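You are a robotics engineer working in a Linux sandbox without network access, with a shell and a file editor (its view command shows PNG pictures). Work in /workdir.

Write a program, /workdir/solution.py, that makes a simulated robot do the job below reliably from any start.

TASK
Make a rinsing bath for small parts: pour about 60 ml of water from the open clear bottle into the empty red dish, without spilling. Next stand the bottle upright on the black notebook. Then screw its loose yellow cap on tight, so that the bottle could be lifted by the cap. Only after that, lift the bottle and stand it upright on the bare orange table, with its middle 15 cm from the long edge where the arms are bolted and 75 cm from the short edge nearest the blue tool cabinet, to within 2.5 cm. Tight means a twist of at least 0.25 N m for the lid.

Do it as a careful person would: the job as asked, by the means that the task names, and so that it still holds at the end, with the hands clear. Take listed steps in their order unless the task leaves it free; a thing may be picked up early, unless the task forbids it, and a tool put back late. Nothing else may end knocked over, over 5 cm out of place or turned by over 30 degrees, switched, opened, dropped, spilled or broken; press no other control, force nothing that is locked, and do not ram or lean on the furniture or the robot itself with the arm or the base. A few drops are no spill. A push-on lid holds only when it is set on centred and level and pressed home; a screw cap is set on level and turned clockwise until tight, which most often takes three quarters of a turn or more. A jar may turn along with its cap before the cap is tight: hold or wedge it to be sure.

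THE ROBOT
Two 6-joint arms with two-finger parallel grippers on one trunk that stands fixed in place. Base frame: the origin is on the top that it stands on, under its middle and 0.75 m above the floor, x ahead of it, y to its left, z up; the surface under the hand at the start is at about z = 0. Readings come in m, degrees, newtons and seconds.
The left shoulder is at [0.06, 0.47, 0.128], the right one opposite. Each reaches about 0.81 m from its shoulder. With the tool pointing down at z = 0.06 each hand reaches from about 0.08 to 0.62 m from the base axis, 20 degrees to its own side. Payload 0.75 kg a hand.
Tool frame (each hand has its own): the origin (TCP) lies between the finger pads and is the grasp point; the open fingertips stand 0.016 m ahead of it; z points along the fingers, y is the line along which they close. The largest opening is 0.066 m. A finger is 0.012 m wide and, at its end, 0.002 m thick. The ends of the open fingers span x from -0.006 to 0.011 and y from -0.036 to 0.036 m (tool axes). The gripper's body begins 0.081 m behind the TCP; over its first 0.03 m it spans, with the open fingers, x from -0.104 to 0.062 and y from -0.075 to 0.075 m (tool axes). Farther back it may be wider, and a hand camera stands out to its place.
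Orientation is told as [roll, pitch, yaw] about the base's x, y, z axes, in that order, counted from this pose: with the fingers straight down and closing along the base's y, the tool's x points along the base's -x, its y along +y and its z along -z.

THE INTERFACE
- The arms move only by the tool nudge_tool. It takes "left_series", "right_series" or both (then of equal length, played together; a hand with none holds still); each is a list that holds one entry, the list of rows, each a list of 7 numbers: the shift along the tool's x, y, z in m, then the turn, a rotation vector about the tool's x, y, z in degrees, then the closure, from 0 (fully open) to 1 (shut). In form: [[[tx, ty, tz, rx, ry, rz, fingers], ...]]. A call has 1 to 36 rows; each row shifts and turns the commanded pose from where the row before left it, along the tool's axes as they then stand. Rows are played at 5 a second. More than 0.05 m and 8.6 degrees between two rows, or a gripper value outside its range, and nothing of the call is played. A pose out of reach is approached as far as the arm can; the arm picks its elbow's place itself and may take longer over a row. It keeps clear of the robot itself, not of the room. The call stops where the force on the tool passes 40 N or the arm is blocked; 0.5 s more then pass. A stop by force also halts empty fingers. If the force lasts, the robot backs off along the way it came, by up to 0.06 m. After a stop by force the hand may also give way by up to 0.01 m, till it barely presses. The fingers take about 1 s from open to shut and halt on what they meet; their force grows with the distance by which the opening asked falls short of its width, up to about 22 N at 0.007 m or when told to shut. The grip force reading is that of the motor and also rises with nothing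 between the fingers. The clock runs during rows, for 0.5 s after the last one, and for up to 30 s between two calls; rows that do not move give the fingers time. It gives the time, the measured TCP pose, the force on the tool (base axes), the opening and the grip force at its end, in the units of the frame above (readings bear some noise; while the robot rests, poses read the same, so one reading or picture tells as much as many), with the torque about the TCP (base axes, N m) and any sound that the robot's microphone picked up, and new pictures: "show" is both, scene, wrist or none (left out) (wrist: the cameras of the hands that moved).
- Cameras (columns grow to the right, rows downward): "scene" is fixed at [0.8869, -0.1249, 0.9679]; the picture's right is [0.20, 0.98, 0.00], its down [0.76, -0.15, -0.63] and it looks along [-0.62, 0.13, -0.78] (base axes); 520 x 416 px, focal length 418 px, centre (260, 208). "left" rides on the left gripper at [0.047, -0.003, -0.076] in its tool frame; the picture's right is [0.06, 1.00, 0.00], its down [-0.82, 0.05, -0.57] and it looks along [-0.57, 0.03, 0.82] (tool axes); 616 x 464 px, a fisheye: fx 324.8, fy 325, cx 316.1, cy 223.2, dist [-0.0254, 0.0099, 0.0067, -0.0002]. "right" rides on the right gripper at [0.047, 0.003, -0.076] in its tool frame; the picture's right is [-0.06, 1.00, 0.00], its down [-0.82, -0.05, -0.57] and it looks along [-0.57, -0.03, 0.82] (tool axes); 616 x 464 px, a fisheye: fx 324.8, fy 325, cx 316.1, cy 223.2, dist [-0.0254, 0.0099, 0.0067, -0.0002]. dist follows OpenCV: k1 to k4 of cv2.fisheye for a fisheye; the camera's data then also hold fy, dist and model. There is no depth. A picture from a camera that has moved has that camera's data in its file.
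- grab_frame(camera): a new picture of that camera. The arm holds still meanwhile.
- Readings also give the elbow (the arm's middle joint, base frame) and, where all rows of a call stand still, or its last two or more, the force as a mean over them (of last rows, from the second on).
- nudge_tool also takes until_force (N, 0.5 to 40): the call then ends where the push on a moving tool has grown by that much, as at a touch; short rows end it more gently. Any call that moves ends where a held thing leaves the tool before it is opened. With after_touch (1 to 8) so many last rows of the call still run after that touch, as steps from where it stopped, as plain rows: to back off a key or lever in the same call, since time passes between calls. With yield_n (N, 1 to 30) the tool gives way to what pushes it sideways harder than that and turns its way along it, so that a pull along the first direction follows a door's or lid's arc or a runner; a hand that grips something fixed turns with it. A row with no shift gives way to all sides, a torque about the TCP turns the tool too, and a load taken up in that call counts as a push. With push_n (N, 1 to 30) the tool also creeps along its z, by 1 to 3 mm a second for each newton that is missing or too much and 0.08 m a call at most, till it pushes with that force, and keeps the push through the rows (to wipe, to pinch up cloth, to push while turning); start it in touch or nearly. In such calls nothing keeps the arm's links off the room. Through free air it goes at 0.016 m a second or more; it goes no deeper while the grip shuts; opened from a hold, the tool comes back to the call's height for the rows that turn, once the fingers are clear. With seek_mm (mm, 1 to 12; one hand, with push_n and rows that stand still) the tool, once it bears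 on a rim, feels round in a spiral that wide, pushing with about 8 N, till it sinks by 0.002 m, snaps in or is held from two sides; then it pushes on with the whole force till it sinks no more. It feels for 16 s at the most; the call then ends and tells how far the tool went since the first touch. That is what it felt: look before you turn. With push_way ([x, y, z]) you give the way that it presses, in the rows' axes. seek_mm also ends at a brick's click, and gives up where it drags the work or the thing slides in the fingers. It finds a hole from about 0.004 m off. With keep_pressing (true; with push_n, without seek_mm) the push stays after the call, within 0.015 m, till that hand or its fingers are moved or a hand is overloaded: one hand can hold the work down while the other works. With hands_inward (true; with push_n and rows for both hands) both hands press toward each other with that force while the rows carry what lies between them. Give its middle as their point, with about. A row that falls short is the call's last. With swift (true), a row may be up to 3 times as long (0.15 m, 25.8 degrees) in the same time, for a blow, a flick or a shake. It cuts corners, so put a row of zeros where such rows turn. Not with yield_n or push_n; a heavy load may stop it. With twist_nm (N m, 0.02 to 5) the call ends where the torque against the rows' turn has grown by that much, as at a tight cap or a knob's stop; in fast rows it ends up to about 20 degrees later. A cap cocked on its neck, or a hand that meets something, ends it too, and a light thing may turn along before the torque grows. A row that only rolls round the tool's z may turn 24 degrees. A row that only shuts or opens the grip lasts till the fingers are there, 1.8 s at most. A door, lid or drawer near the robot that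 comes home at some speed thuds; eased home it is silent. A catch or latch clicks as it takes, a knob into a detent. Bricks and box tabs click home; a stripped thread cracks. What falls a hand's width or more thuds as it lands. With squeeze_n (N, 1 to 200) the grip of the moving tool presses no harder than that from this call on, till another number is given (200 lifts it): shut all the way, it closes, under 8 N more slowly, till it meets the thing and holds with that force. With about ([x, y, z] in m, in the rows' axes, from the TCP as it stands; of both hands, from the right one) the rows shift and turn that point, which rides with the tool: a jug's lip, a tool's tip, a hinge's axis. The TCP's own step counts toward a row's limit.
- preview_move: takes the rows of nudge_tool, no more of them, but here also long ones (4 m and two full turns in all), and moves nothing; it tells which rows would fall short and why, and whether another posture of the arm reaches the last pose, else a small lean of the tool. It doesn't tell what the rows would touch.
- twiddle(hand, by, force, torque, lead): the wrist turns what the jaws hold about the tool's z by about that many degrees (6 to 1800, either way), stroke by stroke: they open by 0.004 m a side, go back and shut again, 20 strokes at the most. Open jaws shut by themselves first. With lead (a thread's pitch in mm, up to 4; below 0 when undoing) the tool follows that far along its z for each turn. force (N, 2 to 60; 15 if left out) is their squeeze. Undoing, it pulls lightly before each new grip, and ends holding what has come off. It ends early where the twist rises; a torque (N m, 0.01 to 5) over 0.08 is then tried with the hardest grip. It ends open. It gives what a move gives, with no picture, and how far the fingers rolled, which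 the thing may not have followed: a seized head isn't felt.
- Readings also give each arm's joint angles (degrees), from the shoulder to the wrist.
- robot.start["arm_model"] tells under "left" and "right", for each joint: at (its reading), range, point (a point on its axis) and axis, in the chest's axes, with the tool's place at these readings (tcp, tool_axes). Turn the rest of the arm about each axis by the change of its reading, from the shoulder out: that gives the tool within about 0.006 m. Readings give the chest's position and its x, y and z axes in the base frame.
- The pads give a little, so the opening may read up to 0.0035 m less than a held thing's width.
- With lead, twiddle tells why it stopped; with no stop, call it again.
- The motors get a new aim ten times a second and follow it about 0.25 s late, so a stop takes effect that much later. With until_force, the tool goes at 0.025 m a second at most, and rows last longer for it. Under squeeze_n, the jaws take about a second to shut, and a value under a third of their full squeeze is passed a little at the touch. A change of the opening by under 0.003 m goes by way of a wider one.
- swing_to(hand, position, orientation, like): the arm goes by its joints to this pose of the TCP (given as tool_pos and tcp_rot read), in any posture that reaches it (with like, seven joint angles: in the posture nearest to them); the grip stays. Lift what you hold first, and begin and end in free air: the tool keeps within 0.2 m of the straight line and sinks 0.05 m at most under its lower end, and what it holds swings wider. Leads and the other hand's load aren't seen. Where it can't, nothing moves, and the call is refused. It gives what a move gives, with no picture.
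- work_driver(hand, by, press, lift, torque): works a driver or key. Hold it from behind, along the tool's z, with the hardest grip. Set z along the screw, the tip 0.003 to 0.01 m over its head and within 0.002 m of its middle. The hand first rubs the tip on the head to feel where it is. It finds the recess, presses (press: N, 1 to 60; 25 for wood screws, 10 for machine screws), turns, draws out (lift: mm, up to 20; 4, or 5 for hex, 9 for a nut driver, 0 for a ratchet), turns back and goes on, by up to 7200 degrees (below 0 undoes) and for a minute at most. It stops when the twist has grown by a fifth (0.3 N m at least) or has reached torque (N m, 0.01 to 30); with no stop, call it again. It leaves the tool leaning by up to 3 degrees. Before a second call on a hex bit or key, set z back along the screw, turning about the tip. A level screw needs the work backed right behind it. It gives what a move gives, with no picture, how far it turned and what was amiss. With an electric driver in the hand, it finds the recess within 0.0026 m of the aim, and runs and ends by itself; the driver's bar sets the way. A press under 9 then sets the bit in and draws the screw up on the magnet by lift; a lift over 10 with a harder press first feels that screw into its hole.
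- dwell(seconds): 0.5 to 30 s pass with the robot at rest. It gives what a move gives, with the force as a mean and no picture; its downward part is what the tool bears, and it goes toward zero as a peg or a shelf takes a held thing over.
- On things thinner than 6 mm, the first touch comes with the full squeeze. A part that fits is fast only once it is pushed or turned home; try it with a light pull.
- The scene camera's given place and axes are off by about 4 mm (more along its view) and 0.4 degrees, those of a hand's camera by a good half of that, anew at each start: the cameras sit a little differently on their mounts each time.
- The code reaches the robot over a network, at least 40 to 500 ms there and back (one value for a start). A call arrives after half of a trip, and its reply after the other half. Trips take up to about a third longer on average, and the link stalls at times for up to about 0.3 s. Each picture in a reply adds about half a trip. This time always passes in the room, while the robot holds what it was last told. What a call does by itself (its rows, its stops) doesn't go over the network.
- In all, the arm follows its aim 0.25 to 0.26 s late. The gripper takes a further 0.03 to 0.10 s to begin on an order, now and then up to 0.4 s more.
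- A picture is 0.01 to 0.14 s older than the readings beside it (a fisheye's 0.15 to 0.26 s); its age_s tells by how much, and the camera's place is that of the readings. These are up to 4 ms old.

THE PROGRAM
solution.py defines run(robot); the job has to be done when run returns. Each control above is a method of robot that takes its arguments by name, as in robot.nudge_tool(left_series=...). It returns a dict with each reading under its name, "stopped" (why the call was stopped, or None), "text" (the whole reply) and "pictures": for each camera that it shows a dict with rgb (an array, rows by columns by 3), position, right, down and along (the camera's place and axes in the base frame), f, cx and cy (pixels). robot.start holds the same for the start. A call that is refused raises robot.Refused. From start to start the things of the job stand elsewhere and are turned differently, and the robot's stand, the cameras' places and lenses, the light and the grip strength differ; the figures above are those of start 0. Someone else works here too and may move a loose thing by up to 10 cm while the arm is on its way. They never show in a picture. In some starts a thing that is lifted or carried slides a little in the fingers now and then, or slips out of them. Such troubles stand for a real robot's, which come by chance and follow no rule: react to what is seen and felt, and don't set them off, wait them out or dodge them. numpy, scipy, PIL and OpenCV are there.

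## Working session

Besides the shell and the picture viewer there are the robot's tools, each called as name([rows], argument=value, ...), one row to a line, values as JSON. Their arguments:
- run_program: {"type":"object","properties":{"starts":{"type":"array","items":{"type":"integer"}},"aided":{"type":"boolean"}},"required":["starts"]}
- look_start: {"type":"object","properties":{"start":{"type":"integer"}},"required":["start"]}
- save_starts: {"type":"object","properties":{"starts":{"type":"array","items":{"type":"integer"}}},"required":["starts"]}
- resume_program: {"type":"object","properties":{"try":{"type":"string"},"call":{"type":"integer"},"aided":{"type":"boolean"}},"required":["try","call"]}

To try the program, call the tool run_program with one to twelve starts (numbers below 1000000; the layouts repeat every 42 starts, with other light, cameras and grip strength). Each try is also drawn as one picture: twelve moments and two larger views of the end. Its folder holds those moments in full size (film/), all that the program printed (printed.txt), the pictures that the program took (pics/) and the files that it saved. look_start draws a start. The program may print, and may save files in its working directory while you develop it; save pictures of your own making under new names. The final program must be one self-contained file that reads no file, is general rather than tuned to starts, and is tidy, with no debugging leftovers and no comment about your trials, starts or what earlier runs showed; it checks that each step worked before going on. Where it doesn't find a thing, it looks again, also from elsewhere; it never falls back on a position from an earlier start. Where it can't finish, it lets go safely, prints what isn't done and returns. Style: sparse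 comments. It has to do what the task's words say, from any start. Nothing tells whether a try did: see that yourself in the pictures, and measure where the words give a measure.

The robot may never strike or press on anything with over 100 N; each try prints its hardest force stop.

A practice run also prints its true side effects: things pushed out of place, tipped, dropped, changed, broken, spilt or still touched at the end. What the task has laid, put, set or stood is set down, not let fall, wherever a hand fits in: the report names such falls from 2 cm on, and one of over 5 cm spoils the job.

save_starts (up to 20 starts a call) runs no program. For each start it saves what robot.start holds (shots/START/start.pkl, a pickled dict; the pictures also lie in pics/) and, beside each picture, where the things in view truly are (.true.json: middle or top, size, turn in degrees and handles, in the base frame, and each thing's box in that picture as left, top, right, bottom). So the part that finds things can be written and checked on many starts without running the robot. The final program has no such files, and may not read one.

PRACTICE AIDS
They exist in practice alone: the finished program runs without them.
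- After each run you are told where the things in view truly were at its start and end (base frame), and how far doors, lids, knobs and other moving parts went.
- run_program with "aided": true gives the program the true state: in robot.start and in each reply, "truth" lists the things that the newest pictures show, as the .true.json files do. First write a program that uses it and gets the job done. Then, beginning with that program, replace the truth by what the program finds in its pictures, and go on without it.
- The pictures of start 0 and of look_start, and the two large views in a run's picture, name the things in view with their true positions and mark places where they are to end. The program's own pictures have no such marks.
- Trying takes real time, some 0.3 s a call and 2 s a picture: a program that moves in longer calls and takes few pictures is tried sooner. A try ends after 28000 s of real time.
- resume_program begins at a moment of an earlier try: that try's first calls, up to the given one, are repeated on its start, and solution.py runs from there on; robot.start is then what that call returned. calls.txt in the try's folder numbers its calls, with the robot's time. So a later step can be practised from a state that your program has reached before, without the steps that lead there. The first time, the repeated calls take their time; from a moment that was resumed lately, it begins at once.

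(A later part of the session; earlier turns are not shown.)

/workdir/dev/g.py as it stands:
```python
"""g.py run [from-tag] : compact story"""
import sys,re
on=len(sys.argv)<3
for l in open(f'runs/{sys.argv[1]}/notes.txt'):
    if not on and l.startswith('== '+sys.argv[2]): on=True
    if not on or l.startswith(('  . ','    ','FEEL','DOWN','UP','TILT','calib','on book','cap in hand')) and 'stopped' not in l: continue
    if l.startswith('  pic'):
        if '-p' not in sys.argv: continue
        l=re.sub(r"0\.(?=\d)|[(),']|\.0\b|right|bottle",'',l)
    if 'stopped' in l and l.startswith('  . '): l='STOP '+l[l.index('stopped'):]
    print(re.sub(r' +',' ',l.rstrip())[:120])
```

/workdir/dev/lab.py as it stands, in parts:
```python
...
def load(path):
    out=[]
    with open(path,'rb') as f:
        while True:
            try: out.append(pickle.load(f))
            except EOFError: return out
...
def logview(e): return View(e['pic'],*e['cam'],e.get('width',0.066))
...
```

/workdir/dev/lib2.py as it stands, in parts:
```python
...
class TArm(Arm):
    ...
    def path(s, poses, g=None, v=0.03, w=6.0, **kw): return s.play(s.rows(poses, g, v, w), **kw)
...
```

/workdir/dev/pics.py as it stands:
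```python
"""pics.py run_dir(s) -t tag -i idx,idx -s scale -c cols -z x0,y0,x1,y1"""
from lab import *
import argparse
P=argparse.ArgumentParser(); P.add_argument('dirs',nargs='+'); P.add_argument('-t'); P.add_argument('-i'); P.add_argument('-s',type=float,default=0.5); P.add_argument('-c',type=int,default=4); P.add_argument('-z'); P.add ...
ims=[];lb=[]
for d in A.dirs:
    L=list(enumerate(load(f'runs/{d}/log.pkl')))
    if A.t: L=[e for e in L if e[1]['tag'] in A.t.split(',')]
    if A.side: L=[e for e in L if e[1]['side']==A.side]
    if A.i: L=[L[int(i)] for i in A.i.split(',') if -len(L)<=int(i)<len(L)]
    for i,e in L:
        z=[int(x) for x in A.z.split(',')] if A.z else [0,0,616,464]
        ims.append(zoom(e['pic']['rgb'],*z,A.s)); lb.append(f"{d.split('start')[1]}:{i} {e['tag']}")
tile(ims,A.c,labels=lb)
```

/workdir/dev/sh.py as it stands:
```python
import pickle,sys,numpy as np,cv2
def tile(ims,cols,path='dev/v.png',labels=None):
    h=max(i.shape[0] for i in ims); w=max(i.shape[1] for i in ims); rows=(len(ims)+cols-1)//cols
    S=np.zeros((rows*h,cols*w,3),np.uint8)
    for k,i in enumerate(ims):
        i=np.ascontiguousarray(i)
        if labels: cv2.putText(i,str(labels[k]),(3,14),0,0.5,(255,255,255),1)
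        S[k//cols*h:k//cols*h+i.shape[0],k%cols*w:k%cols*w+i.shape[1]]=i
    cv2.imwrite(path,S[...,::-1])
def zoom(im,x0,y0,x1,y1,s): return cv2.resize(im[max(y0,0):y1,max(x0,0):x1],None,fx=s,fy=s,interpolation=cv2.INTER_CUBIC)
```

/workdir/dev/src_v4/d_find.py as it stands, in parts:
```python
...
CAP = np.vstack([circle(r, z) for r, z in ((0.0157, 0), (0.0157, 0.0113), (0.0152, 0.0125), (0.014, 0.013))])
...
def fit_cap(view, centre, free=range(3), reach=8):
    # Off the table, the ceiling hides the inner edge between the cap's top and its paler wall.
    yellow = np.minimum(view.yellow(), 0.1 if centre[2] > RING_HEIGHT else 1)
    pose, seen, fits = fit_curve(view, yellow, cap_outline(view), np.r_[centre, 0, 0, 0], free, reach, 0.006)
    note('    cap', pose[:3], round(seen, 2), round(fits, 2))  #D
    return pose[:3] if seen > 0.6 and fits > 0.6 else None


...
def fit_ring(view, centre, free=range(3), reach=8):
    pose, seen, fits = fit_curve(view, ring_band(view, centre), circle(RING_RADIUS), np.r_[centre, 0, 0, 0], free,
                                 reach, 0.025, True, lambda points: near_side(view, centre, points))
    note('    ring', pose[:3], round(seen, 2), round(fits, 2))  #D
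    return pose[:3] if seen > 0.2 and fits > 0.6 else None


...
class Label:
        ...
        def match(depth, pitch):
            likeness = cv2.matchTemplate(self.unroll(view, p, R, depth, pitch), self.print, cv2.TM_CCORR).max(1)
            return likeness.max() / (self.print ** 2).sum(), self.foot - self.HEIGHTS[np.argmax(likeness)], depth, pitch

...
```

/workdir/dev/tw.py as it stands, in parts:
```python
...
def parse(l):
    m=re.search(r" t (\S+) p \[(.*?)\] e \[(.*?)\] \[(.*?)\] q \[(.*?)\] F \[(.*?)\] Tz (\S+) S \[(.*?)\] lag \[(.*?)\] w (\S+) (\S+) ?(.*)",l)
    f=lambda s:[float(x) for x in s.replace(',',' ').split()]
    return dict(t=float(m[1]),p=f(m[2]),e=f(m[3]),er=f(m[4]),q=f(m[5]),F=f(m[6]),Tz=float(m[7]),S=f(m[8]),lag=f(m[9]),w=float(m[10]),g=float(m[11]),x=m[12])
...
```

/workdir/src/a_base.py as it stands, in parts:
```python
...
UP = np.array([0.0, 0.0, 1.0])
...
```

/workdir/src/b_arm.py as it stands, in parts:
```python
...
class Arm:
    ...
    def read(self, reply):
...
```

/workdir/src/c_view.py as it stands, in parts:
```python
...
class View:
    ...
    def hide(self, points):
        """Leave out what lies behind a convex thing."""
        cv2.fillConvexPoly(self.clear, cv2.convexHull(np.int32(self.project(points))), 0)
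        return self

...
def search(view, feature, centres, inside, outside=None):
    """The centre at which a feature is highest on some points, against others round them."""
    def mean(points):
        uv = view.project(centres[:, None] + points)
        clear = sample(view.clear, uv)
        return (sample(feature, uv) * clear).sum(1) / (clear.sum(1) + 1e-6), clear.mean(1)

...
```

```bash
cd /workdir; python dev/g.py 039_start23 "notebook" -p | head -150 | grep -v "^== locate"
```

```text
== notebook
 pic 49 [382 -315 201] -68 1 lid [03 -25 007] -90 0
 pic 50 left [381 -314 163] -69 1 lid [03 -25 007] -90 0
moved notebook [-0. 0. 0. 0. 0. 0.1]
 pic 51 [381 -314 163] -69 1 lid [03 -25 007] -90 0
 pic 52 [384 -314 125] -69 0 lid [03 -25 007] -90 0
 pic 53 [384 -314 125] -69 0 lid [03 -25 007] -90 0
 pic 54 [384 -314 125] -69 0 lid [03 -25 007] -90 0
 pic 55 [384 -314 125] -69 0
 pic 56 [384 -314 125] -69 0 lid [03 -25 007] -90 0
== take cap
 pic 57 [384 -314 125] -69 0 lid [03 -25 007] -90 0
 pic 58 [384 -314 125] -69 0 lid [03 -25 007] -90 0
 pic 59 [384 -314 125] -69 0 lid [03 -25 007] -90 0
 pic 60 [384 -314 125] -69 0 lid [03 -25 007] -90 0
pinpoint [ 0.022 -0.2467 -0.0004 0.0017 0.0002] [0.0007]
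 pic 61 [384 -314 125] -69 0 lid [03 -25 007] -90 0
TIP 0.02095991409777377
 pic 62 [384 -314 125] -69 0 lid [03 -25 007] -90 0
 pic 63 [384 -314 125] -69 0 lid [03 -25 007] -90 0
SEE CAP [-0. 0.9 21. ]
 pic 64 [384 -314 125] -69 0 lid [03 -257 028] -90 2
SEE CAP [-0.3 0.9 21.4]
== seat cap
 pic 65 [384 -314 125] -69 0 lid [39 -312 296] 114 1
SEE CAP [-0.2 1. 20.8]
 pic 66 [384 -314 125] -69 0 lid [39 -312 296] 114 1
 pic 67 [384 -314 125] -69 0 lid [385 -314 271] 97 1
 pic 68 [384 -314 125] -69 0 lid [385 -314 271] -143 0
 pic 69 [384 -314 125] -69 0 lid [384 -313 272] -18 1
pinpoint [ 0.373 -0.319 0.2366 -0.005 -0.0003] [0.0012]
== on neck
 pic 70 [384 -314 125] -69 0 lid [384 -313 272] -18 1
SEE CAP None
FAILED the cap is not to be seen in the fingers
 pic 71 [384 -314 125] -69 0 lid [384 -313 272] -18 1
== recover
 pic 72 [384 -314 125] -69 0
 pic 73 [384 -314 125] -69 0
 pic 74 [384 -314 125] -69 0 lid [026 -243 007] -102 0
== take cap
 pic 75 [384 -314 125] -69 0 lid [026 -243 007] -102 0
 pic 76 [384 -314 125] -69 0 lid [026 -243 007] -102 0
 pic 77 [384 -314 125] -69 0 lid [026 -243 007] -102 0
 pic 78 [384 -314 125] -69 0 lid [026 -243 007] -102 0
pinpoint [ 0.0183 -0.2403 -0.0004 0.0048 -0.0001] [0.0006]
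 pic 79 [384 -314 125] -69 0 lid [026 -243 007] -102 0
TIP 0.021095020475869447
 pic 80 [384 -314 125] -69 0 lid [026 -243 007] -102 0
 pic 81 [384 -314 125] -69 0 lid [027 -243 007] -103 0
SEE CAP [ 2. 0.5 21.7]
 pic 82 [384 -314 125] -69 0 lid [027 -249 028] -102 1
SEE CAP [ 1.8 0.6 22. ]
== seat cap
 pic 83 [384 -314 125] -69 0 lid [387 -312 308] 101 1
SEE CAP [ 1.8 0.6 21.6]
 pic 84 [384 -314 125] -69 0 lid [387 -312 308] 101 1
FAILED the bottle is not where it was seen
 pic 85 [384 -314 125] -69 0 lid [387 -312 308] 101 1
== recover
 pic 86 [384 -314 125] -69 0
 pic 87 [384 -314 125] -69 0
 pic 88 [384 -314 125] -69 0 lid [023 -237 007] -105 0
 pic 89 [384 -314 125] -69 0 lid [023 -237 007] -105 0
 pic 90 [384 -314 125] -69 0
 pic 91 [384 -314 125] -69 0
 pic 92 [384 -314 125] -69 0 lid [023 -237 007] -105 0
 pic 93 [384 -314 125] -69 0 lid [023 -237 007] -105 0
 pic 94 [384 -314 125] -69 0 lid [023 -237 007] -105 0
== take cap
 pic 95 [384 -314 125] -69 0 lid [023 -237 007] -105 0
 pic 96 [384 -314 125] -69 0 lid [023 -237 007] -105 0
 pic 97 [384 -314 125] -69 0 lid [023 -237 007] -105 0
 pic 98 [384 -314 125] -69 0 lid [023 -237 007] -105 0
pinpoint [ 0.0152 -0.2341 0.0001 0.0002 -0.0002] [0.0004]
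 pic 99 [384 -314 125] -69 0 lid [023 -237 007] -105 0
 pic 100 [384 -314 125] -69 0 lid [023 -237 007] -105 0
TIP 0.020932369743713247
 pic 101 [384 -314 125] -69 0 lid [023 -237 007] -105 0
 pic 102 [384 -314 125] -69 0 lid [023 -237 007] -105 0
SEE CAP [ 0.1 0.3 21.1]
 pic 103 [384 -314 125] -69 0 lid [024 -243 028] -104 2
SEE CAP [-0.2 0.3 21.5]
== seat cap
 pic 104 [384 -314 125] -69 0 lid [362 -319 31] 103 1
SEE CAP [ 0.1 0.5 20.3]
 pic 105 [384 -314 125] -69 0 lid [362 -319 31] 103 1
 pic 106 [384 -314 125] -69 0 lid [383 -312 288] 103 0
FAILED a thing under the hand went out of sight
 pic 107 [384 -314 125] -69 0 lid [383 -312 288] 103 0
== recover
 pic 108 [384 -314 125] -69 0
 pic 109 [384 -314 125] -69 0
 pic 110 [384 -314 125] -69 0 lid [019 -23 007] -104 0
== take cap
 pic 111 [384 -314 125] -69 0 lid [019 -23 007] -104 0
 pic 112 [384 -314 125] -69 0 lid [019 -23 007] -104 0
 pic 113 [384 -314 125] -69 0 lid [019 -23 007] -104 0
 pic 114 [384 -314 125] -69 0 lid [019 -23 007] -104 0
pinpoint [ 0.0119 -0.2268 -0.0005 0.0002 -0.0001] [0.0002]
 pic 115 [384 -314 125] -69 0 lid [019 -23 007] -104 0
TIP 0.021257366740727028
 pic 116 [384 -314 125] -69 0 lid [019 -23 007] -104 0
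 pic 117 [384 -314 125] -69 0 lid [019 -23 007] -104 0
SEE CAP [-1.5 0.2 22.2]
 pic 118 [384 -314 125] -69 0 lid [02 -235 027] -104 2
SEE CAP [-1.8 0.2 22.6]
== seat cap
 pic 119 [384 -314 125] -69 0 lid [381 -314 305] 102 1
SEE CAP [-1.6 0.4 25.2]
 pic 120 [384 -314 125] -69 0 lid [381 -314 305] 101 1
 pic 121 [384 -314 125] -69 0 lid [386 -311 287] 101 1
FAILED a thing under the hand went out of sight
 pic 122 [384 -314 125] -69 0 lid [386 -311 287] 101 1
== recover
STOP stopped in row 25 (right hand): the held thing left the tool; the commanded pose is now the measured one heard: thu
FAILED the arm was stopped on its way
 pic 123 [384 -314 125] -69 0 lid [-042 -22 007] -54 180
== recover
 pic 124 [384 -314 125] -69 0
 pic 125 [384 -314 125] -69 0
 pic 126 [384 -314 125] -69 0
 pic 127 [384 -314 125] -69 0 lid [-042 -22 007] -54 180
 pic 128 [384 -314 125] -69 0 lid [-042 -22 007] -54 180
== take cap
 pic 129 [384 -314 125] -69 0 lid [-042 -22 007] -54 180
 pic 130 [384 -314 125] -69 0 lid [-042 -22 007] -54 180
 pic 131 [384 -314 125] -69 0 lid [-042 -22 007] -54 180
 pic 132 [384 -314 125] -69 0 lid [-042 -22 007] -54 180
pinpoint [-0.0499 -0.217 0.0024 0.0006 0. ] [0.0004]
 pic 133 [384 -314 125] -69 0 lid [-042 -22 007] -54 180
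 pic 134 [384 -314 125] -69 0 lid [-042 -22 007] -54 180
TIP 0.01959066411933863
```

```bash
cd /workdir; awk '/^== seat cap/{n++} n==1||n==2||n==3' runs/039_start23/notes.txt | grep "ring\|pic\|^==" | tr -s ' ' | cut -c1-70 | grep -v "pic" | head -30; python dev/pics.py 039_start23 -i=66,67,68,69,84,105,106,121 -s 1.5 -c 4 -z 190,60,430,300
```

```text
== seat cap
 ring search [ 0.3752 -0.3185 0.2225] 0.053
 ring [ 0.3743 -0.3179 0.2225] 0.72 0.94
 ring [ 0.3715 -0.318 0.2263] 0.58 1.0
 ring [ 0.3724 -0.3191 0.2244] 0.56 1.0
 ring [ 0.3745 -0.3195 0.2243] 0.56 1.0
== on neck
== recover
== locate notebook
== locate bottle
 ring search [ 0.373 -0.319 0.2366] 0.055
 ring [ 0.3745 -0.3176 0.2366] 0.62 0.69
== locate cap
== take cap
== seat cap
 ring search [ 0.3725 -0.3156 0.2366] 0.058
 ring [ 0.3721 -0.3158 0.2366] 0.69 0.6
== recover
== locate notebook
== locate bottle
 ring search [ 0.3685 -0.3216 0.2366] 0.054
 ring [ 0.369 -0.3201 0.2366] 0.65 0.55
 ring search [ 0.3945 -0.4676 0.2366] 0.054
 ring [ 0.3914 -0.4685 0.2366] 0.44 0.41
 ring search [ 0.5185 -0.3276 0.2366] 0.052
 ring [ 0.5259 -0.3238 0.2366] 0.29 0.71
 ring search [ 0.5499 -0.3438 0.2366] 0.023
 ring search [ 0.3745 -0.3216 0.2366] 0.055
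 ring [ 0.3753 -0.3209 0.2366] 1.0 0.43
 ring search [ 0.2325 -0.1356 0.2366] 0.037
```

View /workdir/dev/v.png

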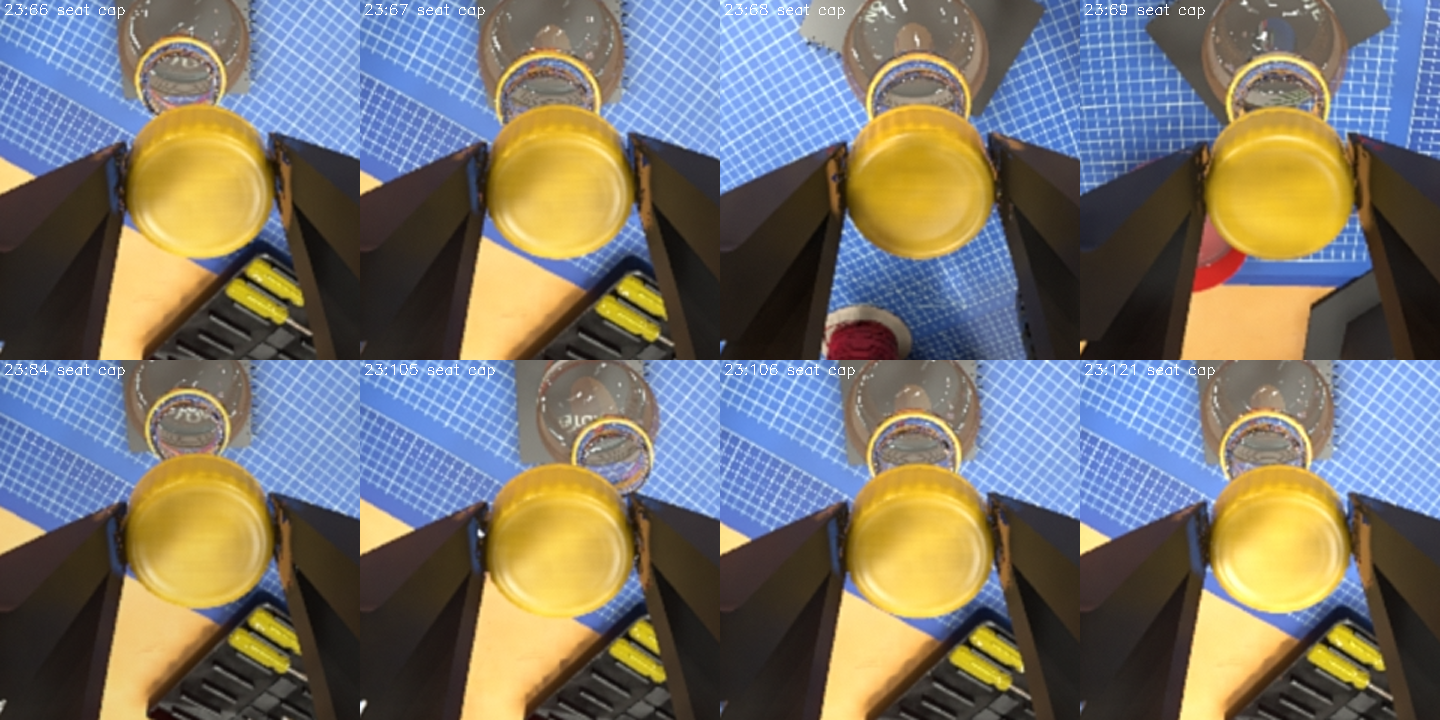

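```bash
cd /workdir; cat > dev/a13.py <<'EOF'
from lab import *
import re
rows_out=[]
for d in sorted(glob.glob('runs/03[3-9]*')+glob.glob('runs/04*')):
    try: L=load(d+'/log.pkl')
    except Exception: continue
    lines=open(d+'/notes.txt').read().split('\n'); cur=None; fits=[]; pp=None; tag_=''
    for l in lines:
        m=re.match(r'  pic (\d+)',l)
        if m: cur=int(m[1])
        if l.startswith('== '): tag_=l[3:]
        m=re.match(r'    ring \[(.*)\]',l)
        if m: fits.append((cur,np.array(m[1].split(),float)))
        m=re.match(r'pinpoint \[(.*?)\]',l)
        if m and tag_ in('seat cap','on neck'): pp=(np.array(m[1].split(),float),fits[-3:])
        m=re.match(r'    cap top \[(.*)\]',l)
        if m and tag_=='screw' and pp:
            seat=float(m[1].split()[2]); T={t['name']:t for t in L[cur]['truth'] or []}
            def est(bs,prior):
                rows,sides=[[0,0,0,prior,0]],[[0]]
                for i,f in pp[1]:
                    e=L[i]; axes=np.linalg.svd((f-e['cam'][0])[None])[2]*[[bs],[1],[1]]
                    rows.append(np.c_[axes,-axes@e['R'][:,:2]]); sides.append(axes@f)
                return np.linalg.lstsq(np.vstack(rows),np.concatenate(sides),rcond=None)[0]
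            E=[est(0,.1),est(0,10),est(.3,.1),est(.3,.5),est(1,0)]
            z=[e[2] for e in E]+[0.2225]
            r=(seat-np.array(z))*1000
            print(d[5:].ljust(12),'lid',T['lid']['centre'][2],r.round(1),'mount',np.round([e[3]*1000 for e in E],1))
            if T['lid']['centre'][2]<0.2335: rows_out.append(r)
            pp=None
R=np.array(rows_out); print(R.mean(0).round(2),R.std(0).round(2))
EOF
python dev/a13.py
```

```text
036_start12  lid 0.234 [5.9 9.5 6.5 6.7 6.5 7.4] mount [-1.2 -0.  -1.  -0.8 -1. ]
037_start12  lid 0.232 [4.7 6.4 3.2 3.4 3.2 4.2] mount [-0.5 -0.  -1.  -0.8 -1. ]
038_start14  lid 0.232 [3.2 6.4 3.4 3.6 3.4 5.3] mount [-1.1 -0.  -1.  -0.9 -1. ]
038_start15  lid 0.232 [2.6 5.1 2.4 2.6 2.4 5.6] mount [-0.8 -0.  -0.9 -0.8 -0.9]
038_start17  lid 0.232 [7.  5.3 2.1 2.3 2.1 2.6] mount [ 0.5  0.  -1.  -0.9 -1. ]
038_start18  lid 0.232 [3.9 5.4 2.3 2.6 2.3 4.1] mount [-0.5 -0.  -1.1 -0.9 -1.1]
038_start19  lid 0.232 [5.1 7.  4.  4.2 4.  4.6] mount [-0.6 -0.  -0.9 -0.8 -0.9]
038_start19  lid 0.232 [7.7 7.4 4.5 4.7 4.5 5.5] mount [ 0.1  0.  -0.9 -0.8 -0.9]
038_start19  lid 0.232 [5.8 6.9 3.7 3.9 3.7 4.3] mount [-0.3 -0.  -1.  -0.9 -1. ]
038_start19  lid 0.232 [6.  6.8 3.6 3.8 3.6 4.7] mount [-0.3 -0.  -1.  -0.9 -1. ]
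038_start19  lid 0.232 [4.5 6.4 3.8 4.  3.8 4.6] mount [-0.6 -0.  -0.8 -0.7 -0.8]
038_start19  lid 0.232 [5.7 5.8 3.5 3.6 3.5 4.2] mount [-0.  -0.  -0.7 -0.6 -0.7]
038_start21  lid 0.232 [4.  6.2 3.6 3.7 3.6 2.4] mount [-0.7 -0.  -0.9 -0.7 -0.9]
039_start19  lid 0.232 [4.7 5.6 3.9 4.  3.9 4.7] mount [-0.3 -0.  -0.5 -0.5 -0.5]
039_start22  lid 0.232 [3.  6.8 3.6 3.8 3.6 7.1] mount [-1.3 -0.  -1.1 -0.9 -1.1]
039_start24  lid 0.232 [9.6 9.1 5.1 5.4 5.1 6. ] mount [ 0.2  0.  -1.3 -1.1 -1.3]
039_start25  lid 0.232 [2.4 7.7 2.9 3.2 2.9 4.1] mount [-1.7 -0.  -1.6 -1.4 -1.6]
039_start26  lid 0.232 [6.2 5.8 1.  1.3 1.  2.3] mount [ 0.1  0.  -1.4 -1.2 -1.4]
039_start29  lid 0.232 [3.1 6.1 2.3 2.5 2.3 3.8] mount [-1.  -0.  -1.2 -1.1 -1.2]
039_start30  lid 0.232 [5.5 5.3 2.3 2.5 2.3 3.7] mount [ 0.1  0.  -0.9 -0.8 -0.9]
039_start31  lid 0.232 [7.  8.  3.9 4.2 3.9 8.8] mount [-0.3 -0.  -1.4 -1.2 -1.4]
039_start32  lid 0.232 [9.1 7.7 4.2 4.4 4.2 5.6] mount [ 0.5  0.  -1.2 -1.  -1.2]
039_start34  lid 0.232 [4.9 6.3 2.5 2.8 2.5 3.6] mount [-0.5 -0.  -1.2 -1.1 -1.2]
[5.25 6.51 3.27 3.48 3.26 4.63] [1.93 0.98 0.92 0.91 0.92 1.46]
```

```bash
cd /workdir; cat > dev/a14.py <<'EOF'
from lab import *
import re
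out=[]
for d in sorted(glob.glob('runs/03[8-9]*')+glob.glob('runs/04*')):
    try: L=load(d+'/log.pkl')
    except Exception: continue
    lines=open(d+'/notes.txt').read().split('\n'); cur=None; fits=[]; pp=None; tag_=''; cin=None
    for l in lines:
        m=re.match(r'  pic (\d+)',l)
        if m: cur=int(m[1])
        if l.startswith('== '): tag_=l[3:]
        m=re.match(r'    ring \[(.*)\]',l)
        if m: fits.append((cur,np.array(m[1].split(),float)))
        m=re.match(r'SEE CAP \[(.*)\]',l)
        if m: cin=np.array(m[1].split(),float)/1000
        m=re.match(r'pinpoint \[(.*?)\]',l)
        if m and tag_ in('seat cap','on neck'): pp=(np.array(m[1].split(),float),fits[-3:])
        if l.startswith('== screw') and pp:
            e=L[cur]; T={t['name']:t for t in e['truth']}
            def est(bs,prior):
                rows,sides=[[0,0,0,prior,0]],[[0]]
                for i,f in pp[1]:
                    e=L[i]; axes=np.linalg.svd((f-e['cam'][0])[None])[2]*[[bs],[1],[1]]
                    rows.append(np.c_[axes,-axes@e['R'][:,:2]]); sides.append(axes@f)
                return np.linalg.lstsq(np.vstack(rows),np.concatenate(sides),rcond=None)[0]
            true=(np.array(T['lid']['centre'])-T['water bottle']['centre']-UP*(0.0065+0.2035-0.1065))@e['R']
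            v=logview(e); cap=fit_cap(v,e['p']+e['R']@cin,reach=14); v.hide(cap+(CAP*[1.04,1.04,-1])@e['R'].T)
            r=[]
            for x in (est(0,10),est(.3,.1)):
                ring=fit_ring(v,x[:3],(0,1),5)
                r+=list(((cap-ring)@e['R']-true)*1000) if ring is not None else [np.nan]*3
                r+=list(((cap-x[:3]-e['R'][:,:2]@(pp[0][3:]-x[3:]))@e['R']-true)[:2]*1000)
            print(d[5:].ljust(12),(true*1000).round(1),np.round(r,1)); out.append(r); pp=None
R=np.array(out); print(np.nanmean(R,0).round(2),np.nanstd(R,0).round(2),sep='\n')
EOF
python dev/a14.py
```

```text
038_start14  [  1.1  -1.  -17.5] [-0.5  0.8 -3.4  0.1  1.4 -1.4  0.8 -0.4 -1.   1.3]
038_start15  [  1.2   0.8 -18.5] [-0.2 -0.6 -2.2  0.9 -1.1 -0.9 -0.6  0.4 -0.  -1.1]
038_start17  [  0.1  -0.  -13.5] [-0.3 -0.2 -2.4 -0.  -0.1  nan  nan  nan -1.1 -0.2]
038_start18  [  1.1  -1.  -17.5] [-0.1  0.4 -3.5 -0.   0.6 -0.9  0.4 -0.4 -1.1  0.6]
038_start19  [  0.8   1.2 -12.5] [-0.3 -0.4 -3.7 -0.3 -0.4  nan  nan  nan -1.2 -0.5]
038_start19  [ -0.2   1.  -15.5] [-0.2  0.3 -3.1 -0.   0.4 -0.8  0.2 -0.2 -0.9  0.3]
038_start19  [ -0.2   0.9 -18.5] [-0.1  0.5 -3.6  0.2  0.4 -0.8  0.3 -0.4 -0.7  0.2]
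038_start19  [  0.   -0.2 -16.5] [-0.   0.8 -3.   0.5  1.   nan  nan  nan -0.5  0.9]
038_start19  [  0.7   1.2 -15.5] [-0.   0.  -2.7  0.2  0.2 -0.7 -0.2 -0.2 -0.5  0.1]
038_start19  [ -0.4   1.9 -16.5] [ 0.2 -0.9 -2.5  0.5 -0.9 -0.3 -1.  -0.2 -0.3 -1. ]
038_start21  [  1.1  -0.9 -18.5] [-0.4  0.9 -3.7 -0.   0.6 -1.1  0.9 -1.  -0.9  0.6]
039_start19  [  1.2   0.  -17.5] [-0.4  0.1 -2.7 -0.1  0.5 -0.8  0.1 -1.  -0.6  0.4]
039_start22  [  1.3  -1.8 -22.5] [-0.8  0.6 -3.7 -0.3  1.1 -1.6  0.7 -0.6 -1.3  1.1]
039_start24  [ -3.1  -0.7 -13.5] [ 0.7  0.8 -4.2  1.3  0.9 -0.2  0.7 -0.3 -0.   0.9]
039_start25  [  0.8   0.2 -13.5] [ 0.2  0.1 -4.6  0.6  0.7 -1.1 -0.1  0.2 -0.9  0.5]
039_start26  [-0.2 -1.  -6.5] [ nan  nan  nan -0.1  0.1  nan  nan  nan -1.4  0. ]
039_start29  [  0.9   1.  -17.5] [-0.5 -0.7 -3.2  0.3 -1.  -1.5 -0.8  0.6 -0.9 -1. ]
039_start30  [ -0.1  -0.9 -14.5] [ 0.1 -0.3 -2.9 -0.1  0.2  nan  nan  nan -1.   0.2]
039_start31  [-0.2 -1.  -9.5] [ 0.2 -0.4 -4.1 -1.   0.4 -1.  -0.3 -0.  -2.2  0.3]
039_start32  [ -1.    0.  -11.5] [ 0.2  0.8 -4.8  0.2  0.7 -0.8  0.6 -1.3 -1.   0.7]
039_start34  [  1.1  -1.  -16.5] [-0.5  0.3 -3.8 -0.7  0.5 -1.5  0.3 -0.1 -1.9  0.4]
[-0.14  0.15 -3.39  0.1   0.3  -0.97  0.13 -0.29 -0.92  0.21]
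[0.34 0.55 0.7  0.48 0.66 0.38 0.56 0.5  0.52 0.66]
```

```bash
cd /workdir; for s in 19 22 29 30 31 32; do echo "--- $s"; grep -B6 -m2 "^FAILED" runs/039_start$s/notes.txt | grep -v "^  \. " | sed "s/('lid.*//; s/('bottle', //" | tr -s ' ' | cut -c1-110; done
```

```text
--- 19
== take bottle
 pic 19 right [0.03, -0.136, 0.107], 58.0, 0) 
 bar [ 0.2257 -0.4127 0.2028] [-252.223 4.6582 -0.7418] [10. 0.]
FAILED the bottle is not where it was seen
--- 22
 cap [ 0.0347 -0.2532 0. ] 1.0 1.0
== take cap
 pic 40 right [0.418, -0.254, 0.125], 140.0, 0) 
 cap search [ 0.0377 -0.2502 0. ] 0.09
 cap [ 0.038 -0.2505 0. ] 1.0 0.54
FAILED the cap is not where it was seen
--
 cap [ 0.0354 -0.2528 0. ] 1.0 1.0
== take cap
 pic 45 right [0.418, -0.254, 0.125], 140.0, 0) 
 cap search [ 0.0384 -0.2498 0. ] 0.09
 cap [ 0.0384 -0.2495 0. ] 1.0 0.53
FAILED the cap is not where it was seen
--- 29
 cap [ 0.0765 -0.3073 0. ] 1.0 1.0
== take cap
 pic 40 right [0.415, -0.295, 0.125], -67.0, 0) 
 cap search [ 0.0795 -0.3043 0. ] 0.09
 cap [ 0.0801 -0.304 0. ] 1.0 0.49
FAILED the cap is not where it was seen
--- 30
 pic 33 left [0.458, -0.344, 0.161], -115.0, 2) 
 book [ 0.4737 -0.3664 -0.0015 0. 0. 87.2891] 1.0 0.51
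moved notebook [ 0.014 -0.002 0. 0. 0. -5.484]
FAILED the notebook is not where it was seen
--
== locate cap
 pic 96 right [0.067, -0.259, 0.107], -138.0, 0) 
 cap search [ 0.0753 -0.2646 0.2035] 0.1
 cap top [ 0.0761 -0.2621 0.2035] 0.62 1.0
END [ 0.0137 -0.0085 0. ] [ 0.0623 -0.2536 0. ]
FAILED the bottle is not at its place
--- 31
 pic 36 right [0.454, -0.391, 0.125], 64.0, 0) 
 ring search [ 0.4689 -0.398 0.2225] 0.077
 ring [ 0.4684 -0.3984 0.2225] 0.62 0.93
on book [-0.0066 0.0539 -0. ]
on book [-0.0066 0.0539 -0. ]
FAILED the bottle is not well on the notebook
--- 32
== locate cap
 pic 67 right [0.008, -0.213, 0.107], 130.0, 0) 
 cap search [-0.0071 -0.2129 0.2035] 0.1
 cap top [-0.0045 -0.2128 0.2035] 0.71 1.0
END [ 0.0065 -0.0109 0. ] [-0.0111 -0.2019 0. ]
FAILED the bottle is not at its place
```

```bash
cd /workdir; for s in 24 26 30; do python dev/g.py 039_start$s "seat cap" -p | sed '/== tighten/q'; grep FEEL runs/039_start$s/notes.txt | tr -s ' ' | sed 's/FEEL //' | awk 'NR%3==1' | tr '\n' ';'; echo; done
```

```text
== seat cap
 pic 50 [419 -381 125] 39 0 lid [421 -383 299] 119 4
SEE CAP [-0.8 0.4 18.4]
 pic 51 [419 -381 125] 39 0 lid [421 -383 299] 119 4
 pic 52 [419 -381 125] 39 0 lid [421 -381 27] 119 4
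 pic 53 [419 -381 125] 39 0 lid [42 -38 271] -121 7
 pic 54 [419 -381 125] 39 0 lid [417 -38 271] -1 8
pinpoint [ 0.4138 -0.3746 0.2195 0.0004 -0.0002] [0.0002]
== on neck
 pic 55 [419 -381 125] 39 0 lid [417 -38 271] -1 8
SEE CAP [-0.5 0.2 18.7]
 pic 56 [419 -381 125] 39 0 lid [418 -381 243] -1 7
 pic 57 [419 -381 125] 38 0 lid [417 -382 293] 3 5
SEE CAP [-0.6 0.3 18.7]
 pic 58 [419 -381 125] 38 0 lid [417 -381 293] 3 5
 pic 59 [419 -381 125] 38 0 lid [419 -382 27] 119 10
 pic 60 [419 -381 125] 38 0 lid [42 -379 27] -121 11
 pic 61 [419 -381 125] 38 0 lid [419 -381 27] -1 11
pinpoint [ 0.4133 -0.3746 0.219 0.0001 0. ] [0.0003]
== on neck
 pic 62 [419 -381 125] 38 0 lid [419 -381 27] -1 11
SEE CAP [-0.8 0.3 19. ]
LEVEL
 pic 63 [419 -381 125] 38 0 lid [418 -387 238] -1 1
 pic 64 [419 -381 125] 38 0 lid [416 -382 268] -1 1
SEE CAP [ 0.2 0.2 18.7]
 pic 65 [419 -381 125] 38 0 lid [416 -38 242] -1 2
== screw
 pic 66 [417 -381 125] 38 0 lid [417 -381 232] 3 0
SEE CAP [ 1.4 0.6 17.1]
 pic 67 [419 -381 125] -27 0 lid [419 -381 229] 49 0
SEE CAP [ 2.3 0.6 15.4]
HEIGHT [2.8 1. 7.3] 2.2 0.08
== tighten
0 [ 0.7 0. 18.4] -0.1;0 [-0.6 -0.1 16.7] 1.3;0 [ 0.2 -0.2 15.8] 3.6;1 [-0.2 0.2 15.6] 5.6;4 [-0.5 -0.4 15.5] 5.5;7 [-1.6 0.6 15.7] 5.6;10 [ 0.3 -0.6 15.6] 5.6;13 [ 0.6 0.3 15.6] 5.5;16 [ 1.2 1.3 15.6] 5.6;19 [-2.3 0. 15.8] 5.7;22 [ 2.1 -1.2 15.5] 5.4;25 [-0. 0.2 15.7] 5.7;28 [-0.6 0.6 15.8] 5.8;31 [-1.2 -2. 15.7] 5.7;0 [ 0.5 0.7 15.5] -1.0;0 [ 0.3 -0. 13.2] -0.4;0 [ 0.2 -0.6 8.5] -2.1;0 [0.6 0.2 8.2] 0.8;0 [0. 0.3 8.1] 4.0;
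== seat cap
 pic 48 [423 -375 125] -111 0 lid [426 -372 29] 127 0
SEE CAP [ 1. 0.4 28.7]
 pic 49 [423 -375 125] -111 0 lid [426 -373 29] 127 0
 pic 50 [423 -375 125] -111 0 lid [423 -375 273] 127 1
 pic 51 [423 -375 125] -111 0 lid [422 -376 276] -113 1
 pic 52 [423 -375 125] -111 0 lid [423 -375 276] 7 1
pinpoint [ 0.4279 -0.3738 0.2186 0.0001 0. ] [0.0001]
== on neck
 pic 53 [423 -375 125] -111 0 lid [423 -375 276] 7 1
SEE CAP [ 1.6 0.3 27.8]
LEVEL
 pic 54 [423 -375 125] -111 0 lid [421 -38 238] 8 1
 pic 55 [423 -375 125] -111 0 lid [423 -376 27] 8 1
SEE CAP [ 1.6 0.4 27.7]
 pic 56 [423 -375 126] -111 0 lid [423 -374 236] 7 1
== screw
 pic 57 [422 -374 125] -109 0 lid [422 -374 232] 11 0
SEE CAP [ 0.8 0.3 29.2]
 pic 58 [424 -372 125] -174 0 lid [424 -373 229] 58 0
SEE CAP [ 0.4 0.2 30.1]
HEIGHT [0.9 1.7 2.3] 3.8 0.11
== tighten
0 [-0.4 0.4 11.7] -7.5;0 [-0.5 -0.3 8.6] -7.6;
== seat cap
 pic 63 [461 -344 125] -116 0 lid [465 -344 296] 122 2
SEE CAP [-0.6 0.5 21.6]
 pic 64 [461 -344 125] -116 0 lid [465 -344 296] 122 2
 pic 65 [461 -344 125] -116 0 lid [464 -343 273] 122 2
 pic 66 [461 -344 125] -116 0 lid [461 -344 276] -117 2
 pic 67 [461 -344 125] -116 0 lid [462 -343 277] 3 2
pinpoint [ 0.4683 -0.3553 0.2206 -0. 0.0001] [0.0002]
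== on neck
 pic 68 [461 -344 125] -116 0 lid [462 -343 277] 3 2
SEE CAP [-0.3 0.6 20.9]
LEVEL
 pic 69 [461 -344 125] -116 0 lid [461 -35 238] 2 2
 pic 70 [462 -344 126] -116 0 lid [465 -346 27] 2 1
SEE CAP [-0.2 0.5 20.9]
 pic 71 [462 -344 126] -116 0 lid [462 -343 243] 2 1
 pic 72 [462 -344 125] -116 0 lid [46 -345 291] 3 4
SEE CAP [ 0.7 0.7 25. ]
 pic 73 [462 -344 125] -116 0 lid [46 -345 291] 3 4
 pic 74 [462 -344 125] -116 0 lid [462 -344 272] 119 2
 pic 75 [462 -344 125] -116 0 lid [463 -344 271] -121 2
 pic 76 [462 -344 125] -116 0 lid [464 -343 27] 0 1
pinpoint [ 0.469 -0.355 0.2207 0.0001 -0.0001] [0.0001]
== on neck
 pic 77 [462 -344 125] -116 0 lid [464 -343 27] 0 1
SEE CAP [ 0.8 0.5 25.1]
LEVEL
 pic 78 [462 -344 125] -116 0 lid [462 -349 238] -1 0
 pic 79 [462 -344 125] -116 0 lid [465 -346 27] -1 0
SEE CAP [ 0.7 0.5 25.1]
 pic 80 [462 -344 125] -116 0 lid [462 -343 243] -1 1
== screw
 pic 81 [462 -344 125] -116 0 lid [463 -344 232] 3 0
SEE CAP [-0.2 0.6 26.3]
 pic 82 [464 -342 125] 180 0 lid [464 -342 229] 50 0
SEE CAP [-0.9 0.3 27.8]
HEIGHT [1.1 0.8 1.2] 4.4 0.12
== tighten
0 [ 0.4 -0.3 17.8] -0.6;0 [ 0.2 -0.4 17.9] 2.1;0 [-0. -0.1 17.9] 4.8;2 [-0.1 -0.3 18. ] 5.9;5 [-0.5 -0.2 17.9] 5.8;8 [-0.2 -0.4 17.8] 5.7;11 [-0.2 -1.1 18. ] 5.9;14 [ 1.9 0.3 18. ] 5.8;17 [-1.6 1.3 17.9] 5.8;20 [-1. -0.1 17.5] 5.4;23 [ 1.7 -0.7 17.6] 5.5;26 [-1. 1. 17.2] 5.2;29 [-1.2 -0.5 17.1] 5.0;31 [-0.4 -0.9 16.4] 5.3;0 [ 0.6 0.8 19.5] 2.8;0 [-0.5 0. 15.8] 2.1;0 [ 0.1 0.1 10.3] -0.2;0 [-0.2 0.4 8.6] 1.0;
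```

```bash
cd /workdir; cat > dev/r.py <<'EOF'
"""r.py run 'regex' nth count : rows after the nth line that matches"""
import sys,re
sys.path.insert(0,'dev'); from tw import parse
L=open(f'runs/{sys.argv[1]}/notes.txt').read().split('\n')
i=[k for k,l in enumerate(L) if re.search(sys.argv[2],l)][int(sys.argv[3])]
for l in L[i:i+int(sys.argv[4])]:
    if l.startswith('  . '):
        r=parse(l); f=lambda v,k=1,n=1:' '.join(f'%.{n}f'%(x*k) for x in v)
        print('p',f(r['p'],1000),'e',f(r['e']),'q',f(r['q']),'lag',f(r['lag'],1,2),'F',f(r['F'],1,0),r['x'][:30])
    elif not l.startswith('    '): print(re.sub(r"0\.(?=\d)|[(),']|\.0\b|right|bottle| (?= )",'',l)[:100])
EOF
python dev/r.py 039_start26 '^LEVEL' 0 45
```

```text
LEVEL
p 426.9 -378.9 287.7 e -1.2 -0.5 0.2 q 14.0 4.9 72.9 -0.4 103.8 -160.0 lag 0.17 -1.66 0.71 0.08 -0.29 -0.43 F 18 6 10 
p 426.3 -379.1 277.8 e -0.7 -0.2 1.1 q 13.9 4.3 75.5 -0.4 101.7 -160.0 lag 0.19 -1.50 0.33 0.08 -0.07 -0.42 F 18 5 9 
p 425.3 -379.2 273.5 e 0.3 -0.1 -1.6 q 13.9 3.9 76.9 -0.3 100.6 -160.0 lag 0.17 -1.43 0.55 0.08 -0.26 -0.40 F 18 4 10 
p 426.1 -379.1 264.7 e -0.4 -0.2 1.2 q 14.0 3.9 78.7 -0.4 99.0 -160.0 lag 0.12 -1.51 0.42 0.13 -0.08 -0.40 F 17 5 8 
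p 426.0 -379.4 263.4 e -0.3 0.1 1.0 q 13.9 3.8 79.0 -0.4 98.8 -160.0 lag 0.16 -1.48 0.43 0.13 -0.11 -0.36 F 18 4 8 
p 425.7 -379.4 261.9 e -0.0 0.1 1.0 q 13.9 3.7 79.4 -0.4 98.4 -160.0 lag 0.15 -1.43 0.36 0.13 -0.10 -0.37 F 18 4 8 
p 425.5 -379.6 260.5 e 0.1 0.3 0.9 q 13.9 3.6 79.8 -0.4 98.1 -160.1 lag 0.17 -1.38 0.32 0.13 -0.10 -0.35 F 18 5 9 
p 425.2 -379.7 260.2 e 0.4 0.4 -0.3 q 13.9 3.4 80.1 -0.4 97.8 -160.1 lag 0.19 -1.19 0.32 0.10 -0.07 -0.34 F 18 4 9 
p 424.7 -379.6 260.2 e 0.9 0.3 -1.8 q 13.9 3.1 80.4 -0.4 97.5 -160.0 lag 0.17 -0.98 0.35 0.08 -0.08 -0.37 F 14 5 9 
p 424.7 -379.5 260.1 e 0.9 0.2 -3.2 q 13.9 2.9 80.7 -0.4 97.1 -160.0 lag 0.15 -0.80 0.37 0.09 0.03 -0.39 F 15 5 11 
p 424.7 -379.5 260.1 e 0.9 0.2 -3.2 q 13.9 3.0 80.7 -0.2 97.2 -160.4 lag 0.22 0.44 0.48 -0.04 -0.04 -0.04 F 0 0 7 
p 424.9 -379.4 260.0 e 0.7 0.1 -3.1 q 13.8 3.0 80.7 -0.1 97.1 -160.4 lag 0.26 1.61 0.62 -0.13 0.01 -0.01 F -10 -2 9 
 pic 54   [423 -375 125] -111 0 lid [421 -38 238] 8 1
p 425.1 -379.4 260.1 e 0.5 0.1 -3.2 q 13.8 3.0 80.6 -0.1 97.2 -160.4 lag 0.27 0.53 -0.06 -0.13 -0.02 0.00 F -3 -1 4 
p 426.3 -375.2 291.9 e 1.6 1.4 -0.5 q 14.4 4.8 72.2 -0.3 104.1 -159.8 lag 0.37 0.70 -0.81 -0.02 0.30 0.14 F -15 -5 -11 
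 pic 55   [423 -375 125] -111 0 lid [423 -376 27] 8 1
SEE CAP [ 1.6 4 27.7]
p 426.9 -374.2 288.2 e -0.7 0.8 -1.4 q 14.6 4.8 72.8 -0.2 103.5 -159.8 lag 0.38 0.09 0.15 -0.05 -0.15 0.25 F 7 1 8 
p 427.9 -374.0 275.3 e -1.8 0.6 2.6 q 14.6 4.9 75.3 -0.3 101.4 -159.8 lag 0.36 -0.29 -0.12 -0.00 0.06 0.24 F 11 2 9 
p 427.6 -373.0 271.4 e -1.5 -0.4 -0.6 q 14.7 4.8 76.1 -0.2 100.9 -159.3 lag 0.45 -0.82 0.68 -0.17 -0.48 0.34 F 11 3 8 
p 427.4 -372.7 258.5 e -1.3 -0.6 6.3 q 14.7 4.8 78.7 -0.2 98.8 -159.2 lag 0.47 -1.46 0.28 -0.30 -0.17 0.39 F 17 4 8 
p 426.4 -372.8 258.0 e -0.3 -0.5 6.8 q 14.8 4.6 79.0 -0.2 98.6 -159.2 lag 0.45 -1.25 -0.09 -0.30 0.24 0.36 F 18 4 8 
 pic 56   [423 -375 126] -111 0 lid [423 -374 236] 7 1
p 426.2 -372.8 258.0 e -0.1 -0.6 6.8 q 14.8 4.5 79.1 -0.2 98.6 -159.2 lag 0.36 -1.21 -0.14 -0.30 0.39 0.36 F 15 4 6 
FEEL 0 [-4 4 11.7] -7.5
p 426.1 -372.9 258.0 e -0.0 -0.5 5.8 q 14.8 4.5 79.1 -0.3 98.6 -155.2 lag 0.34 -1.22 0.06 -0.23 0.19 0.29 F 16 4 6 
FEEL 0 [-6 1 11.7] -6.4
p 426.5 -373.1 256.9 e -0.4 -0.3 5.9 q 14.9 4.5 79.3 -0.5 98.3 -162.2 lag 0.29 -1.23 0.06 -0.05 0.15 -0.64 F 17 4 7 
FEEL 0 [-0. 1 16] -6.5
p 426.3 -373.2 254.9 e -0.1 -0.2 6.9 q 14.9 4.5 79.7 -0.6 98.1 -155.2 lag 0.24 -1.29 -0.06 0.04 0.12 0.33 F 18 4 8 
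FEEL 0 [-5 -3 8.6] -7.6
p 426.3 -373.1 253.9 e -0.1 -0.3 6.9 q 14.9 4.5 80.0 -0.5 97.8 -162.4 lag 0.24 -1.24 -0.11 0.02 0.07 -0.48 F 17 5 7 
FEEL 0 [-4 0. 7.6] -7.6
p 426.2 -373.1 253.9 e -0.0 -0.3 5.4 q 14.9 4.4 80.1 -0.6 97.7 -162.5 lag 0.22 -1.19 0.11 0.05 -0.11 -0.40 F 17 5 9 
p 425.8 -373.3 253.8 e 0.4 -0.1 4.0 q 14.9 4.1 80.4 -0.5 97.4 -162.5 lag 0.25 -0.99 0.12 0.02 -0.11 -0.38 F 14 4 10 
p 425.8 -373.4 253.9 e 0.4 0.0 2.5 q 14.9 4.0 80.6 -0.5 97.2 -162.5 lag 0.28 -0.86 0.26 -0.02 -0.15 -0.36 F 15 5 10 
p 425.8 -373.5 253.9 e 0.4 0.1 1.0 q 14.9 3.9 80.7 -0.5 97.1 -162.7 lag 0.28 -0.82 0.49 0.02 -0.33 -0.16 F 13 4 10 
== screw
```

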